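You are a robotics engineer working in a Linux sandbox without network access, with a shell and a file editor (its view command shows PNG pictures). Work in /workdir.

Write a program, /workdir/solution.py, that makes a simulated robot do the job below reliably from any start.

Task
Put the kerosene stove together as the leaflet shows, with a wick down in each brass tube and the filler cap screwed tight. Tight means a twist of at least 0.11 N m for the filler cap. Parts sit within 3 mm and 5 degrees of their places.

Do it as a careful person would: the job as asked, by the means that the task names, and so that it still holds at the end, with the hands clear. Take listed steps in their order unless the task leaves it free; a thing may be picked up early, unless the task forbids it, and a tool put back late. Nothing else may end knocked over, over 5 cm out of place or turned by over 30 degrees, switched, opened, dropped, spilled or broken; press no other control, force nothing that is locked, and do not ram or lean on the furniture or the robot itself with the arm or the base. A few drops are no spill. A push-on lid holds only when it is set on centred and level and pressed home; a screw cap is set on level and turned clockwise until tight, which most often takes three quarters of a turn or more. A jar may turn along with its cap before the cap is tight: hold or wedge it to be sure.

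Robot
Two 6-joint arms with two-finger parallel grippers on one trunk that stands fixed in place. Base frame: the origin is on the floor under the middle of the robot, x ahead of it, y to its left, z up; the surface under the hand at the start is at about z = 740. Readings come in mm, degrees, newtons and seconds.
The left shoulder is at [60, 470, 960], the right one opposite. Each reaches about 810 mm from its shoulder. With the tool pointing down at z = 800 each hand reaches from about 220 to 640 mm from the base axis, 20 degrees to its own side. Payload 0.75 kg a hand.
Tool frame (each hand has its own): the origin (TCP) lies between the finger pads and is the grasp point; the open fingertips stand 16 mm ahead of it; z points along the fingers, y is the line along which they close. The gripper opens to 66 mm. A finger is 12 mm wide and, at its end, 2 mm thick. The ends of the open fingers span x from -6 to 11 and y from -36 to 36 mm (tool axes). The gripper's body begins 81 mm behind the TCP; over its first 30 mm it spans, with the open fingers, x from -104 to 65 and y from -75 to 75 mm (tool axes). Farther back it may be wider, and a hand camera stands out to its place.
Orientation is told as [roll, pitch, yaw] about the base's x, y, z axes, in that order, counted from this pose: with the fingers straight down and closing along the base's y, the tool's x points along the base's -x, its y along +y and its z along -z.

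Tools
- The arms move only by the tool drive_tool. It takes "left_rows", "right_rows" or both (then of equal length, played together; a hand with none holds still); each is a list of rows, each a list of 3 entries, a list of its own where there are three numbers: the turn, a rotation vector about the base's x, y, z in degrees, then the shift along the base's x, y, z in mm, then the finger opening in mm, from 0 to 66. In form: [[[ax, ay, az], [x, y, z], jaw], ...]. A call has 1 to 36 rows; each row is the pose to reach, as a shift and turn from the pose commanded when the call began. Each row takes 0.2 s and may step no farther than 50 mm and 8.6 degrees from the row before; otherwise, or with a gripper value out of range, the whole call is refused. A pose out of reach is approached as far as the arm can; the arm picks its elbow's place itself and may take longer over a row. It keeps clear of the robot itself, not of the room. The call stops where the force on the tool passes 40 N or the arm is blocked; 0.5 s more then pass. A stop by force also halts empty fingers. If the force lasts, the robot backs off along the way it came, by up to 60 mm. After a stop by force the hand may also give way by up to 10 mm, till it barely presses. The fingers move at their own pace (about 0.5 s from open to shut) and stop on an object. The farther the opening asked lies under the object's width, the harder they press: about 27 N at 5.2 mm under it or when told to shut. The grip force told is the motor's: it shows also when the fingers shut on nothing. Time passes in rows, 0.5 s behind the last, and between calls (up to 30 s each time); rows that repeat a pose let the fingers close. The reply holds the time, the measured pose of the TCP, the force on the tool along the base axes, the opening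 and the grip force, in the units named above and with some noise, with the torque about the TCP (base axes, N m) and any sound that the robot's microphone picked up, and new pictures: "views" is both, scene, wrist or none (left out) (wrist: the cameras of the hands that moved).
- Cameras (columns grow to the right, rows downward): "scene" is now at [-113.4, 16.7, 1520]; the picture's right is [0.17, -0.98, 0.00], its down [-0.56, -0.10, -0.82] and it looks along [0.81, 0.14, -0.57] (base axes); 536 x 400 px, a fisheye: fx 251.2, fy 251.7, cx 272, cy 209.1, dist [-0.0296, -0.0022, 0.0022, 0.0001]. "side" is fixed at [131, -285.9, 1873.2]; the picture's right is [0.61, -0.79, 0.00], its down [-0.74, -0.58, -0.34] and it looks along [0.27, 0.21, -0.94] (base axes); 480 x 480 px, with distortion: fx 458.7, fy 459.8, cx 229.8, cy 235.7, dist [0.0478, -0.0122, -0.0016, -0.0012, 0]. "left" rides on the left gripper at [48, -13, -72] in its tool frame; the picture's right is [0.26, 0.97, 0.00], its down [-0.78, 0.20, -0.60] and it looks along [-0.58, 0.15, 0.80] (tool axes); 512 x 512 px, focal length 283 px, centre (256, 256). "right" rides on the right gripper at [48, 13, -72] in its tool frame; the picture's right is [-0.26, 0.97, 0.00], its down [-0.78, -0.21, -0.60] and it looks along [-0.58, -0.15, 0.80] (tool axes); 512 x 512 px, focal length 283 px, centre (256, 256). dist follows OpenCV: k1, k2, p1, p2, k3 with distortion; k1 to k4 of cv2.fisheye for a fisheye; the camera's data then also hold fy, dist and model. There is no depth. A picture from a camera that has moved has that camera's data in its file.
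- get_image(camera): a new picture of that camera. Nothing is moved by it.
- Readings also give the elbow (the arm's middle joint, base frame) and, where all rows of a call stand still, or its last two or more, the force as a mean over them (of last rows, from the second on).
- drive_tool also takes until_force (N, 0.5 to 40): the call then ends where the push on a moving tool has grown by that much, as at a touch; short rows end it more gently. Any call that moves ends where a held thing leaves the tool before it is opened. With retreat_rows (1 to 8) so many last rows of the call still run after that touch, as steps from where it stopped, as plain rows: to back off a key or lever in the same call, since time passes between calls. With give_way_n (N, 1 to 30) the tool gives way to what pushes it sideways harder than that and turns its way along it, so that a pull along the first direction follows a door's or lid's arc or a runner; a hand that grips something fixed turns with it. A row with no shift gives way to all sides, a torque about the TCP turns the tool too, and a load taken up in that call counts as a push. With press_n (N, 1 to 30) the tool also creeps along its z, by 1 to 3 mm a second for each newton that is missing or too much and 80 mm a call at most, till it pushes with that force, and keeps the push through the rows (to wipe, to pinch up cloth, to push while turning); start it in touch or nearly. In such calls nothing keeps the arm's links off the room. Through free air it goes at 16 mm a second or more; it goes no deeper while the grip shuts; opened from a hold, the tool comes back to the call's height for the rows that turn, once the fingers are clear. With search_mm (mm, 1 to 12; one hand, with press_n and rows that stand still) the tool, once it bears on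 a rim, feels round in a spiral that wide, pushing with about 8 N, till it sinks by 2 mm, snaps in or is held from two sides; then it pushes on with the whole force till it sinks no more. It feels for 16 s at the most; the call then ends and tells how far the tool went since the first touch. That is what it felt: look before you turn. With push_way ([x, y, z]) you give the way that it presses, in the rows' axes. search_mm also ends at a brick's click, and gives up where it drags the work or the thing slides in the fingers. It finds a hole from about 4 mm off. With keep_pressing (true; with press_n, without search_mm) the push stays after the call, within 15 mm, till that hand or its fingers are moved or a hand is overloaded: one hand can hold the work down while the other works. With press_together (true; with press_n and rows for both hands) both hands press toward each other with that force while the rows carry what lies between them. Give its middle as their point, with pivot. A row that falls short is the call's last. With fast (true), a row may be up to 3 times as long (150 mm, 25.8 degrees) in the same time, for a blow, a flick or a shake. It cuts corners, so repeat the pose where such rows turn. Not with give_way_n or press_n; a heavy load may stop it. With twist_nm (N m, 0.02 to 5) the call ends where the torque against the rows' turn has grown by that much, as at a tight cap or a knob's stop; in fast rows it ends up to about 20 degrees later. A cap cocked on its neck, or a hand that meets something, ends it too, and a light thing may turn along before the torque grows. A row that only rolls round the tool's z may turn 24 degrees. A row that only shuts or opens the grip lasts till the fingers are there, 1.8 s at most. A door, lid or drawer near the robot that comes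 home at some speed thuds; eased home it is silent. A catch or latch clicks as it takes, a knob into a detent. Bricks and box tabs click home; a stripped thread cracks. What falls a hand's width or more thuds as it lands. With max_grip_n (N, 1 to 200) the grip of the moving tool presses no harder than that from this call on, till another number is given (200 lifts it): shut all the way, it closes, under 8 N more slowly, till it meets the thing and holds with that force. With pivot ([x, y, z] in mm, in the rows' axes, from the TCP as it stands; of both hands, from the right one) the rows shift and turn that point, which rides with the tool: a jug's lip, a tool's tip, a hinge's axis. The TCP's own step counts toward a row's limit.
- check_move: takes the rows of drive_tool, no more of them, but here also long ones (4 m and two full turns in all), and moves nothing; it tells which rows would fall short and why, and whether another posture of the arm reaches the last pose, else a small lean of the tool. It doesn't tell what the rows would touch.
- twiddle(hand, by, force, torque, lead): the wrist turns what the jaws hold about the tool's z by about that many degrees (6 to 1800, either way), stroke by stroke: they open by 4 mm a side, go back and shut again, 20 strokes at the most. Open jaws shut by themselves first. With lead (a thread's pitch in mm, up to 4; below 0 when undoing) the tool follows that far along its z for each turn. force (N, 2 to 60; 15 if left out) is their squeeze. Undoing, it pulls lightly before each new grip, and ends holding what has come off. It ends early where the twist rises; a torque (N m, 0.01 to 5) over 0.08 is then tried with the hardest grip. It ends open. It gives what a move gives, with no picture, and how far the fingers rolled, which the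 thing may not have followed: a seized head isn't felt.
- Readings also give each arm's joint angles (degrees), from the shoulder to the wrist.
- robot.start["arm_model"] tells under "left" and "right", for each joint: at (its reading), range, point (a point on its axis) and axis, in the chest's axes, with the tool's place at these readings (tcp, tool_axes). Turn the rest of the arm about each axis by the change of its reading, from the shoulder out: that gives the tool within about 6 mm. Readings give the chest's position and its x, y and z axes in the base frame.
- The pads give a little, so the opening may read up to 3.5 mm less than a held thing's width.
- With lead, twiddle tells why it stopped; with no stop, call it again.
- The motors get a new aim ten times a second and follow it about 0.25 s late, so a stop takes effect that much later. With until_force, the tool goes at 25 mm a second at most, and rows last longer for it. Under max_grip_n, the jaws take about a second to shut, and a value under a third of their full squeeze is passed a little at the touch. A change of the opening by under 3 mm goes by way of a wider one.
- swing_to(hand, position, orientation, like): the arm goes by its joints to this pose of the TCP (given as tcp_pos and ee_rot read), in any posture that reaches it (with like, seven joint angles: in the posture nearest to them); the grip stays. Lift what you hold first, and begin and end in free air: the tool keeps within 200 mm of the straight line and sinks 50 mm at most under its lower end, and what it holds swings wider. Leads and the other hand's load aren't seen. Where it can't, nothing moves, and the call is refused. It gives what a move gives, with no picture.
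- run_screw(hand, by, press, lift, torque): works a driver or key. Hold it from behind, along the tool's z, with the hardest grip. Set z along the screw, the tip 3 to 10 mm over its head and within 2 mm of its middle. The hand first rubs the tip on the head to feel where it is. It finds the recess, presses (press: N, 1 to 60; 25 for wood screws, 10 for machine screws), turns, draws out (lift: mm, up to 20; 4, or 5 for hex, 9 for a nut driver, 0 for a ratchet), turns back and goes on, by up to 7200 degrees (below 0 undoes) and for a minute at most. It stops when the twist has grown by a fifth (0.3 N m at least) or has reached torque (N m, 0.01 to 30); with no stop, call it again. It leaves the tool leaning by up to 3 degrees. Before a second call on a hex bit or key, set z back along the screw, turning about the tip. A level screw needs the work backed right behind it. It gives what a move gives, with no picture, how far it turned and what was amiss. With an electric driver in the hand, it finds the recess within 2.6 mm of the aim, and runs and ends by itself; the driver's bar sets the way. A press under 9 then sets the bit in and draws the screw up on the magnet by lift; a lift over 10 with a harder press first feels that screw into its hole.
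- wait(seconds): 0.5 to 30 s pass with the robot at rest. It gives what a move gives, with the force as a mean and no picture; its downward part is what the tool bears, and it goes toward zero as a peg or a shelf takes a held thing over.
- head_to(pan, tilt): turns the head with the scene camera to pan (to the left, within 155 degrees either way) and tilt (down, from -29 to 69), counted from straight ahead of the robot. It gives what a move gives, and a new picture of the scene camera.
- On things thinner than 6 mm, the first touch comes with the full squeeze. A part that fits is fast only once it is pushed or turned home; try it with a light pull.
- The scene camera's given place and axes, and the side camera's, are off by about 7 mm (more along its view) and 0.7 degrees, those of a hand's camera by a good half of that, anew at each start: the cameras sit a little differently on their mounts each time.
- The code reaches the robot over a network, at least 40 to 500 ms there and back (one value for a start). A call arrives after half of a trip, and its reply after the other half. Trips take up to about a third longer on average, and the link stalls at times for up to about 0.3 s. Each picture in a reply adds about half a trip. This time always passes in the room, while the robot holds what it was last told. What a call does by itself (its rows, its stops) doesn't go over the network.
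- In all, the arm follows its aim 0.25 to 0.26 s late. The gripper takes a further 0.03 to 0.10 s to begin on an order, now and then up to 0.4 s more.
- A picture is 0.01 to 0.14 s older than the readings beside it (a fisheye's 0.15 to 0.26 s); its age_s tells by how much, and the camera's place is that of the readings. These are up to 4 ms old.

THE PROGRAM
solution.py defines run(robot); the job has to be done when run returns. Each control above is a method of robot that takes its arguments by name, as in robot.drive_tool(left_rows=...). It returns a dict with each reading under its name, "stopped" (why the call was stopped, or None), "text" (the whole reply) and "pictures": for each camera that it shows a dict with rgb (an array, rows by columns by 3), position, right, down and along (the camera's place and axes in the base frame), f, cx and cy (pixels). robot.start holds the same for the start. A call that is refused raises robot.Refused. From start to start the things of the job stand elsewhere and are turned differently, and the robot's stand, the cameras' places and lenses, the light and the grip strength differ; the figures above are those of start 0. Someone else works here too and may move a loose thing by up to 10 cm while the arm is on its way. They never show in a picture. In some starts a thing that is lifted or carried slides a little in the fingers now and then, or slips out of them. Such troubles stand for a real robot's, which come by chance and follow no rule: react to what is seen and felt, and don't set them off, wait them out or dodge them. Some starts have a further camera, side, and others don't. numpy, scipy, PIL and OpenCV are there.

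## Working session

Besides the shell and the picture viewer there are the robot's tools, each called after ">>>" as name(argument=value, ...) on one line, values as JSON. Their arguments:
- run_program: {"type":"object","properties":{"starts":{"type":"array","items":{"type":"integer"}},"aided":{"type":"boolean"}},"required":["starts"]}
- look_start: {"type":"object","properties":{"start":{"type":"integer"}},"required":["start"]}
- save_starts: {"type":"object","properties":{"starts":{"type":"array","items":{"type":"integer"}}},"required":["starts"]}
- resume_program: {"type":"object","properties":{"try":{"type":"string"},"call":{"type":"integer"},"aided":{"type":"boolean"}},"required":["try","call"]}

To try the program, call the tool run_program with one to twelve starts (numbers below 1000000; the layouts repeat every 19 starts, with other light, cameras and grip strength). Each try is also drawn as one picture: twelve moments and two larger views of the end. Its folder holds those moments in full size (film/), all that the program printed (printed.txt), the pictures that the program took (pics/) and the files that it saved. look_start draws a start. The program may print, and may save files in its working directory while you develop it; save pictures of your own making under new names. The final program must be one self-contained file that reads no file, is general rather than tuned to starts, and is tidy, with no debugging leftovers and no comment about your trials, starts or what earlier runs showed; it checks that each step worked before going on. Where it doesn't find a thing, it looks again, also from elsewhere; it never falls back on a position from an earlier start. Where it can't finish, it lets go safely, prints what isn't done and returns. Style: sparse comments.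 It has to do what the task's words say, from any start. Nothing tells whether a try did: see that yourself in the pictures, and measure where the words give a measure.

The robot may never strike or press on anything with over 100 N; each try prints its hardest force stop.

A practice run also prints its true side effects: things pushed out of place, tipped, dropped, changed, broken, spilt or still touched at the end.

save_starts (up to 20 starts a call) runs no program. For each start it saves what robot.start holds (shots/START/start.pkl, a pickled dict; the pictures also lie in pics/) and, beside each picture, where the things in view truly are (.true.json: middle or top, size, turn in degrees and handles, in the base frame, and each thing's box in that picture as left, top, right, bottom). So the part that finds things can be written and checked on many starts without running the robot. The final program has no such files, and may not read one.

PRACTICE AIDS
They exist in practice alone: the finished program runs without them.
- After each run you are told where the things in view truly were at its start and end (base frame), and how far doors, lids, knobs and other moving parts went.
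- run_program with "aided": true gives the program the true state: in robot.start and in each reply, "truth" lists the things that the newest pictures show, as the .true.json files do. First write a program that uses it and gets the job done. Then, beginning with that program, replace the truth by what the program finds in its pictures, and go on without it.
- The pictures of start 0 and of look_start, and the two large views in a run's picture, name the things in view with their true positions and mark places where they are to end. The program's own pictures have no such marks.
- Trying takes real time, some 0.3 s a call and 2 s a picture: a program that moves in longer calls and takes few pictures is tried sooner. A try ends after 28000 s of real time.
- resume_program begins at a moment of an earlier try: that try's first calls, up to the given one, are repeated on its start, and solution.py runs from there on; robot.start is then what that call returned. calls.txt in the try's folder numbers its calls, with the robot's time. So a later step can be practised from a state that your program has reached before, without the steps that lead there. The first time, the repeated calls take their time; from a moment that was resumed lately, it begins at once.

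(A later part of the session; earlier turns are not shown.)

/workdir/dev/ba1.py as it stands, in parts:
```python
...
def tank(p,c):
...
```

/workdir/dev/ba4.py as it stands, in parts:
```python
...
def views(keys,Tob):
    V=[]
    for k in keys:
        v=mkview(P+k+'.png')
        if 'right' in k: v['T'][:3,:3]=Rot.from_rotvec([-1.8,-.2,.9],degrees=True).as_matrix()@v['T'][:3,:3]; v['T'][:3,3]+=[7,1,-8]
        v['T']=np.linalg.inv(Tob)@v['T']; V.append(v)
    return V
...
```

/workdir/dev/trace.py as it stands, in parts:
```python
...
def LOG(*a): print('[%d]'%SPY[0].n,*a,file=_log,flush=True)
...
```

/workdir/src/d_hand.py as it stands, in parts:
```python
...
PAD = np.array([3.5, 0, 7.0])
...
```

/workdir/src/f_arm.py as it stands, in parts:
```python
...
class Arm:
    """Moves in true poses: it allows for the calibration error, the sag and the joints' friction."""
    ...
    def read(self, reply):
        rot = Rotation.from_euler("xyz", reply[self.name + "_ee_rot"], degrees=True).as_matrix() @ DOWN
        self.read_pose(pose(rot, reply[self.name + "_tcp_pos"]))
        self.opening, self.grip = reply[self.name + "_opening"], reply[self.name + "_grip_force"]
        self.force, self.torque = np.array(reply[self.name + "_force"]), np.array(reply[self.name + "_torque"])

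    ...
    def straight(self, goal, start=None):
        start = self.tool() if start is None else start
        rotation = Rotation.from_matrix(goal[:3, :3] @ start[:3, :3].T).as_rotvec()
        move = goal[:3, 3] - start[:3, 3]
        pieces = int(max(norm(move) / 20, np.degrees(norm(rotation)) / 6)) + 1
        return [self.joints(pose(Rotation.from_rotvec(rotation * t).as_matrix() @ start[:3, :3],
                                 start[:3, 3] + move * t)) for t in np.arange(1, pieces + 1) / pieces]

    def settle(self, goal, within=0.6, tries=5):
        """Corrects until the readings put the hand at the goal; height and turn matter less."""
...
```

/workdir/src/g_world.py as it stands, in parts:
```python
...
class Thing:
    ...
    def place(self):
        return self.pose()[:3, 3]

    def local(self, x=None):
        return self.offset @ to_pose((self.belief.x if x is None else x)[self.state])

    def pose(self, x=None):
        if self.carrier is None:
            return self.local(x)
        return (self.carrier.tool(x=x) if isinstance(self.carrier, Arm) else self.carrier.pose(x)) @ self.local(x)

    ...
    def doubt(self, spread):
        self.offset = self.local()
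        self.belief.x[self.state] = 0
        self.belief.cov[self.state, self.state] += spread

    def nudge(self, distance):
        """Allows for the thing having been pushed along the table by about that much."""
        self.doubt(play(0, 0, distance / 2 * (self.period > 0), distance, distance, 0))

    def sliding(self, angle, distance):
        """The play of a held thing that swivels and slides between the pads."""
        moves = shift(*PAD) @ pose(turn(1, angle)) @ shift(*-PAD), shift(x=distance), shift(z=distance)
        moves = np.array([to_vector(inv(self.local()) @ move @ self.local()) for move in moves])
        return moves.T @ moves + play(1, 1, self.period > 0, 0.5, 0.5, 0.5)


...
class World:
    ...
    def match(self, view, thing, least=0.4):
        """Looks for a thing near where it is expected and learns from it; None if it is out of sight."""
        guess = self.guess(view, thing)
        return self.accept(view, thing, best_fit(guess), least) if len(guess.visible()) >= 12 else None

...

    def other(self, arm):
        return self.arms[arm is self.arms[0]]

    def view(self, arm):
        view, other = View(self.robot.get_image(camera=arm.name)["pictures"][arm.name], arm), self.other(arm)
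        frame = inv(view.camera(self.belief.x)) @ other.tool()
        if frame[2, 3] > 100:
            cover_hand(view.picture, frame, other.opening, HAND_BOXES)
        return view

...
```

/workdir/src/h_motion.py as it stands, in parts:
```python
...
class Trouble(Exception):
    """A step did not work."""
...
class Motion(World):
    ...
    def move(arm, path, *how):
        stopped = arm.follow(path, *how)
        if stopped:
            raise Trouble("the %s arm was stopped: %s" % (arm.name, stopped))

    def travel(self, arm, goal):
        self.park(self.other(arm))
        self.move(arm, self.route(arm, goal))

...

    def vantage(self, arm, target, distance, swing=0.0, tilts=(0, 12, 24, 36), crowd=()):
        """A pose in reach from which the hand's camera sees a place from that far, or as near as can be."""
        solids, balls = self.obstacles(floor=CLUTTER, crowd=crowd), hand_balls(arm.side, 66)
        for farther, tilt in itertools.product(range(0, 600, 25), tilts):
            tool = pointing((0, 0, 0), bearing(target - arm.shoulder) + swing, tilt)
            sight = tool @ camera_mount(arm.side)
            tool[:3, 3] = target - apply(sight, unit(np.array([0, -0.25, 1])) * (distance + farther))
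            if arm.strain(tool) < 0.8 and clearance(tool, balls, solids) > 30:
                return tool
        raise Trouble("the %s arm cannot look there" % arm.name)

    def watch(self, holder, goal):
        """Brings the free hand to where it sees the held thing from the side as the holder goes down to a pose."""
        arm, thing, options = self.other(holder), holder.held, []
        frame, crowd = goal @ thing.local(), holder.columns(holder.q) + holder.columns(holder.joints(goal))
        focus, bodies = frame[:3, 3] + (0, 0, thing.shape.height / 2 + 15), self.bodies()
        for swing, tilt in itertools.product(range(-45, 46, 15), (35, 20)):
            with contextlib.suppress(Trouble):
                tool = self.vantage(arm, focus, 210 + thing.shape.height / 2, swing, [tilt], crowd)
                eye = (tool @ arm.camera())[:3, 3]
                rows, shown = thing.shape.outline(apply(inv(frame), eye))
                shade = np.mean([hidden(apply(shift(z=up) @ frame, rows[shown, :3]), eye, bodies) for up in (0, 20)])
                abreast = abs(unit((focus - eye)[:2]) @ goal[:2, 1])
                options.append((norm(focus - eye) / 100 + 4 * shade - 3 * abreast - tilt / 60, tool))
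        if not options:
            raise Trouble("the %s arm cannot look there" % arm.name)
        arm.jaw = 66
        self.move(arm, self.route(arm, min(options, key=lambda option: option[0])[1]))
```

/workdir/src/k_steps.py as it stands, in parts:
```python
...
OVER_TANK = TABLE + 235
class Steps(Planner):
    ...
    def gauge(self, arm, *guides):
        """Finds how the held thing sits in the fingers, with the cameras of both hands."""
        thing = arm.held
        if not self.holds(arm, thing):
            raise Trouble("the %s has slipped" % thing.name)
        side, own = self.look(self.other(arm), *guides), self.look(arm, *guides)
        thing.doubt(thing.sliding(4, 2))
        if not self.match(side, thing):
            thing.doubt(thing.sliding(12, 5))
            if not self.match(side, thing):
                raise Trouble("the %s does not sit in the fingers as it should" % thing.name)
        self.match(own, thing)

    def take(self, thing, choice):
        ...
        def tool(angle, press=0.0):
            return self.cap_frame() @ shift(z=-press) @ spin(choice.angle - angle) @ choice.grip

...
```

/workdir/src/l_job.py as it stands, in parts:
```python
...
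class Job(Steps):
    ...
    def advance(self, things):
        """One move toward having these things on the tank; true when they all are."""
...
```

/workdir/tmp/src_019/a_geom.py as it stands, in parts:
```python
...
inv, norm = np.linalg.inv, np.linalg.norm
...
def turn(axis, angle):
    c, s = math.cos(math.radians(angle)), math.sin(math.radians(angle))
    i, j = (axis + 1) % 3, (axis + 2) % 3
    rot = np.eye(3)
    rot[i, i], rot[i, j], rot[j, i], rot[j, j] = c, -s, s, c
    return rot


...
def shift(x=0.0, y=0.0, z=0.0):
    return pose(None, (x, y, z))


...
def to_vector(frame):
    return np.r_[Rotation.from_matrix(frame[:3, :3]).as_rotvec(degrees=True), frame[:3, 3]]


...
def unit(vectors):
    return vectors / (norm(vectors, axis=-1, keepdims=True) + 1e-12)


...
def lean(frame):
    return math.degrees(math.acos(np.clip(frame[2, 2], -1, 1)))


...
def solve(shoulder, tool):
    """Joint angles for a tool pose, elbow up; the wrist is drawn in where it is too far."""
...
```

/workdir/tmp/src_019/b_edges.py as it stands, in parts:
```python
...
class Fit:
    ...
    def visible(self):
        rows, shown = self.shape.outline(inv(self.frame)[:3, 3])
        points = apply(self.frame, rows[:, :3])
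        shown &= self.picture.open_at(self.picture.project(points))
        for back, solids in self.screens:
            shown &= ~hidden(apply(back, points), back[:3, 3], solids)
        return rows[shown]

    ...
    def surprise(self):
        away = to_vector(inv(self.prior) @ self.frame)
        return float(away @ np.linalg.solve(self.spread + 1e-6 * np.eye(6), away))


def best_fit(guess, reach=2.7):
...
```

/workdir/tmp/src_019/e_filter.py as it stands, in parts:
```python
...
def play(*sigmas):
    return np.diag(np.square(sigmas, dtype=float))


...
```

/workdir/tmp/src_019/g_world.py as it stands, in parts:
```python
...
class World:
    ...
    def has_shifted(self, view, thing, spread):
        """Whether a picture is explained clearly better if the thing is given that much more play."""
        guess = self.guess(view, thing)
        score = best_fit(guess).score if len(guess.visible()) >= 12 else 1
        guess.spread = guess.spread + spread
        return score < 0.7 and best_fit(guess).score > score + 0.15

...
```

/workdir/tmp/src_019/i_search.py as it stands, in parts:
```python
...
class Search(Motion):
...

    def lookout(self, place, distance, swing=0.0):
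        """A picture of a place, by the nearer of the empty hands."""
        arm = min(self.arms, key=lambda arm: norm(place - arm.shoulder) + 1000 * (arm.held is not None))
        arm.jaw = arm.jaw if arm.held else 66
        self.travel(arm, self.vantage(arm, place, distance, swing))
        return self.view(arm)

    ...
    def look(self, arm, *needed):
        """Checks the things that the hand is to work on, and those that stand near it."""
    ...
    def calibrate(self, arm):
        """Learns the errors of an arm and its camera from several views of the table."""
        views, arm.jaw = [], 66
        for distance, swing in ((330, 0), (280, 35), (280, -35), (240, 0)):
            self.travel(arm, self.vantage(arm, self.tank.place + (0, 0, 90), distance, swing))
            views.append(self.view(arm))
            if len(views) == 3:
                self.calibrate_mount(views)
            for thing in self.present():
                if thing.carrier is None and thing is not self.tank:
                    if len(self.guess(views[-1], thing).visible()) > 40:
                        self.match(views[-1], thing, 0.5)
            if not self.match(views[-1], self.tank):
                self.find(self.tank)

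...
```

```bash
cd /workdir; grep -n "def has_shifted" -A16 tmp/src_019/g_world.py; sed -n 108,122p tmp/src_019/k_steps.py; grep -n "def vantage" -A14 tmp/src_019/h_motion.py; cat dev/hyst.py; nproc; free -g
```

```text
116:    def has_shifted(self, view, thing, spread):
117-        """Whether a picture is explained clearly better if the thing is given that much more play."""
118-        guess = self.guess(view, thing)
119-        score = best_fit(guess).score if len(guess.visible()) >= 12 else 1
120-        guess.spread = guess.spread + spread
121-        return score < 0.7 and best_fit(guess).score > score + 0.15
122-
123-    def view(self, arm):
124-        return View(self.robot.get_image(camera=arm.name)["pictures"][arm.name], arm)
125-
126-    def calibrate_mount(self, views):
127-        """Finds how the camera sits on the hand from the open fingers, which stay sharp in a mean picture."""
128-        arm, picture = views[0].arm, copy.copy(views[0].picture)
129-        picture.log, picture.slopes = np.mean([view.picture.log for view in views], 0), {}
130-        picture.free = np.pad(np.ones(np.subtract(picture.free.shape, 8), np.uint8), 4)
131-        model = (lambda x: inv(arm.camera(x)), [arm.mount])
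132-        fit = best_fit(Fit(picture, finger_shape(arm.opening), *self.belief.expect(*model), True), reach=3.6)
        askew = play(5, 5, 3 * (thing.period > 0), 3, 3, 5)
        if self.has_shifted(view, thing, askew):
            thing.doubt(askew)
        if not self.match(view, thing, 0.35):
            thing.known = False
            raise Trouble("the %s is not on the tank" % thing.name)
        miss = inv(rest) @ thing.local()
        if norm(miss[:3, 3]) > 3 or lean(miss) > 4:
            raise Trouble("the %s does not sit right" % thing.name)

    def tow(self, seat, arms):
        """Draws the tank nearer by one of its posts, if there is room for that."""
        plan = self.haul(seat, arms)
        if plan:
            (_, arm, grip, _), post, move = plan
85:    def vantage(self, arm, target, distance, swing=0.0):
86-        """A pose in reach from which the hand's camera sees a place from that far, or as near as can be."""
87-        solids, balls = self.obstacles(floor=CLUTTER), hand_balls(arm.side, 66)
88-        for farther, tilt in itertools.product(range(0, 600, 25), (0, 12, 24, 36)):
89-            tool = pointing((0, 0, 0), bearing(target - arm.shoulder) + swing, tilt)
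90-            sight = tool @ camera_mount(arm.side)
91-            tool[:3, 3] = target - apply(sight, unit(np.array([0, -0.25, 1])) * (distance + farther))
92-            if arm.strain(tool) < 0.8 and clearance(tool, balls, solids) > 35:
93-                return tool
94-        raise Trouble("the %s arm cannot look there" % arm.name)
95-
96-
import pickle
np.set_printoptions(precision=2,suppress=True,linewidth=170)
def run(robot):
    bel=Filter(); a=Arm(robot,'right',bel); log=[]; rng=np.random.default_rng(0)
    p=a.tool()[:3,3]; a.follow([a.joints(pointing((p[0],p[1],1060),0,10))]); a.follow([a.joints(pointing((560,-650,1000),0,25))])
    a.follow([a.joints(pointing((680,-650,920),0,25))])
    for relax in (0,0.5,1,0):
        a.relax=relax; E=[]
        for i in range(20):
            T=a.tool(); d=rng.normal(size=3)*(1 if i%4 else 5); G=shift(*d)@T; q0=a.q; path=a.straight(G); a.follow(path,10); e=a.tool()[:3,3]-G[:3,3]; E.append(e)
            log.append((relax,q0,path[-1],a.q,a.band.copy(),d,e,to_vector(inv(G)@a.tool())))
        E=np.array(E); T=a.tool(); a.read(robot.wait(seconds=4)); print(relax,'rms',np.sqrt((E[4:]**2).mean(0)),'max',np.abs(E[4:]).max(0),'creep',a.tool()[:3,3]-T[:3,3],a.band)
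    pickle.dump(log,open('log.pkl','wb'))
2
               total        used        free      shared  buff/cache   available
Mem:               3           0           3           0           0           3
Swap:              0           0           0
```

```bash
cd /workdir; python3 - <<'E'
import re
def sub(f,a,b,n=1):
    s=open(f).read(); assert s.count(a)>=1,(f,a); open(f,'w').write(s.replace(a,b))
sub('src/g_world.py','''    def sliding(self, angle, distance):
        """The play of a held thing that swivels and slides between the pads."""
        moves = shift(*PAD) @ pose(turn(1, angle)) @ shift(*-PAD), shift(x=distance), shift(z=distance)
        moves = np.array([to_vector(inv(self.local()) @ move @ self.local()) for move in moves])
        return moves.T @ moves + play(1, 1, self.period > 0, 0.5, 0.5, 0.5)
''','''    def sliding(self, angle):
        """The play of a held thing that swivels by about that much between the pads, and slides a little."""
        moves = shift(*PAD) @ pose(turn(1, 1)) @ shift(*-PAD), shift(x=0.5), shift(z=0.5)
        moves = np.array([to_vector(inv(self.local()) @ move @ self.local()) for move in moves])
        return angle ** 2 * (moves.T @ moves + play(1, 1, self.period > 0, 0.5, 0.5, 0.5) / 30)
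''')
sub('src/g_world.py','''    def other(self, arm):''','''    def has_shifted(self, view, thing, spread):
        """Whether a picture is explained clearly better if the thing is given that much more play."""
        guess = self.guess(view, thing)
        if len(guess.visible()) < 18:
            return False
        near = best_fit(copy.copy(guess))
        guess.spread = guess.spread + spread
        return near.surprise() > 12 or best_fit(guess).score > near.score + 0.12

    def other(self, arm):''')
sub('src/k_steps.py','''        side, own = self.look(self.other(arm), *guides), self.look(arm, *guides)
        thing.doubt(thing.sliding(4, 2))
        if not self.match(side, thing):
            thing.doubt(thing.sliding(12, 5))
            if not self.match(side, thing):
                raise Trouble("the %s does not sit in the fingers as it should" % thing.name)
        self.match(own, thing)
''','''        views = [self.look(hand, *guides) for hand in (self.other(arm), arm)]
        views.sort(key=lambda view: len(self.guess(view, thing).visible()) < 18)
        slid = any(self.has_shifted(view, thing, thing.sliding(8)) for view in views)
        thing.doubt(thing.sliding(8 if slid else 1))
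        if not any([self.match(view, thing) for view in views]):
            raise Trouble("the %s does not sit in the fingers as it should" % thing.name)
''')
sub('src/h_motion.py','''def vantage(self, arm, target, distance, swing=0.0, tilts=(0, 12, 24, 36), crowd=()):''','''def vantage(self, arm, target, distance, swings, tilts=(0, 12, 24, 36), crowd=()):''')
sub('src/h_motion.py','''for farther, tilt in itertools.product(range(0, 600, 25), tilts):''','''for swing, farther, tilt in itertools.product(swings, range(0, 600, 25), tilts):''')
sub('src/h_motion.py','''210 + thing.shape.height / 2, swing, [tilt], crowd)''','''210 + thing.shape.height / 2, [swing], [tilt], crowd)''')
sub('src/i_search.py','''    def lookout(self, place, distance, swing=0.0):
        """A picture of a place, by the nearer of the empty hands."""
        arm = min(self.arms, key=lambda arm: norm(place - arm.shoulder) + 1000 * (arm.held is not None))
        arm.jaw = arm.jaw if arm.held else 66
        self.travel(arm, self.vantage(arm, place, distance, swing))
''','''    def lookout(self, place, distance, swing=0.0, arm=None):
        """A picture of a place, by the nearer of the empty hands unless one is named."""
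        arm = arm or min(self.arms, key=lambda arm: norm(place - arm.shoulder) + 1000 * (arm.held is not None))
        arm.jaw = arm.jaw if arm.held else 66
        self.travel(arm, self.vantage(arm, place, distance, (swing, swing / 2, 0)))
''')
sub('src/i_search.py','''        views, arm.jaw = [], 66
''','''        views = []
''')
sub('src/i_search.py','''            self.travel(arm, self.vantage(arm, self.tank.place + (0, 0, 90), distance, swing))
            views.append(self.view(arm))
''','''            views.append(self.lookout(self.tank.place + (0, 0, 90), distance, swing, arm))
''')
E
cat > dev/p6.py <<'E'
REC=[]
_send=Arm.send
def send(a,aims,**k):
    r=_send(a,aims,**k)
    if not r: REC.append((a.name,solve(a.shoulder,a.aim),a.q.copy(),a.force,a.torque,a.band.copy()))
    return r
Arm.send=send
class Done(Exception): pass
_lower=Job.lower
def lower(self,arm,target,way,*guides):
    if not guides: return _lower(self,arm,target,way)
    thing=arm.held; out=[]
    def goal(h): return shift(z=h)@target()@inv(thing.local())
    def rel(): return inv(shift(*target()[:3,3]))@thing.pose()
    self.travel(arm,goal(max(way.rise,(OVER_TANK-15-target()[2,3])))); self.look(arm,*guides); self.move(arm,arm.straight(goal(way.rise)),20)
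    self.watch(arm,goal(way.fall)); self.gauge(arm,*guides)
    inw=unit((arm.shoulder-target()[:3,3])*(1,1,0)); tan=np.cross((0,0,1),inw)
    S=lambda r,t:shift(*(r*inw+t*tan))
    def st(): p=rel()[:3,3]; return '(%.1f %.1f z%.1f F %.0f %.0f %.0f)'%(p@inw,p@tan,p[2]-way.entry,arm.force@inw,arm.force@tan,arm.force[2])
    offs=[(1,0),(0,0),(-1,0),(2,0),(1,1.5),(1,-1.5),(0,1.5),(0,-1.5),(-2,0),(3,0),(0.5,0),(-0.5,0),(1.5,0),(0,0),(1,0)]
    if thing is self.cap: offs=[(1,0),(0,0),(-1,0),(2,0),(0,1.5),(0,-1.5),(1,0)]
    for r,t in offs:
        self.move(arm,arm.straight(goal(way.entry+8)),10); arm.settle(goal(way.entry+8),1,3); self.gauge(arm,*guides)
        arm.settle(S(r,t)@goal(way.entry+7),0.5); o=st()
        for h in (way.entry-3,way.fall): self.move(arm,arm.straight(S(r,t)@goal(h)),5,True); o+=st()
        k=0
        for dr,dt in ((1.5,0),(1.5,1.5),(1.5,-1.5),(3,0),(-1.5,0)):
            if rel()[2,3]<max(way.entry-7,2): break
            self.move(arm,arm.straight(S(r+dr,t+dt)@goal(way.fall)),5,True); o+=' W'+st(); k+=1
        self.tank.nudge(0.7); LOG('EXP',thing.name,arm.name,'t%.0f'%(180-lean(arm.tool())),'d%.0f'%norm(arm.tool()[:2,3]-arm.shoulder[:2]),r,t,'k%d'%k,o,'tank',self.tank.place[:2])
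    pickle.dump(REC,open('rec.pkl','wb'))
    if thing is not self.cap: raise Done()
    self.gauge(arm,*guides)
Job.lower=lower
Job.tighten=lambda self:self.advance([self.cap])
E
python3 dev/mk.py dev/trace.py dev/p6.py; python3 -c "import solution"; rm -f log.txt snaps.pkl
```

```text
(no output)
```

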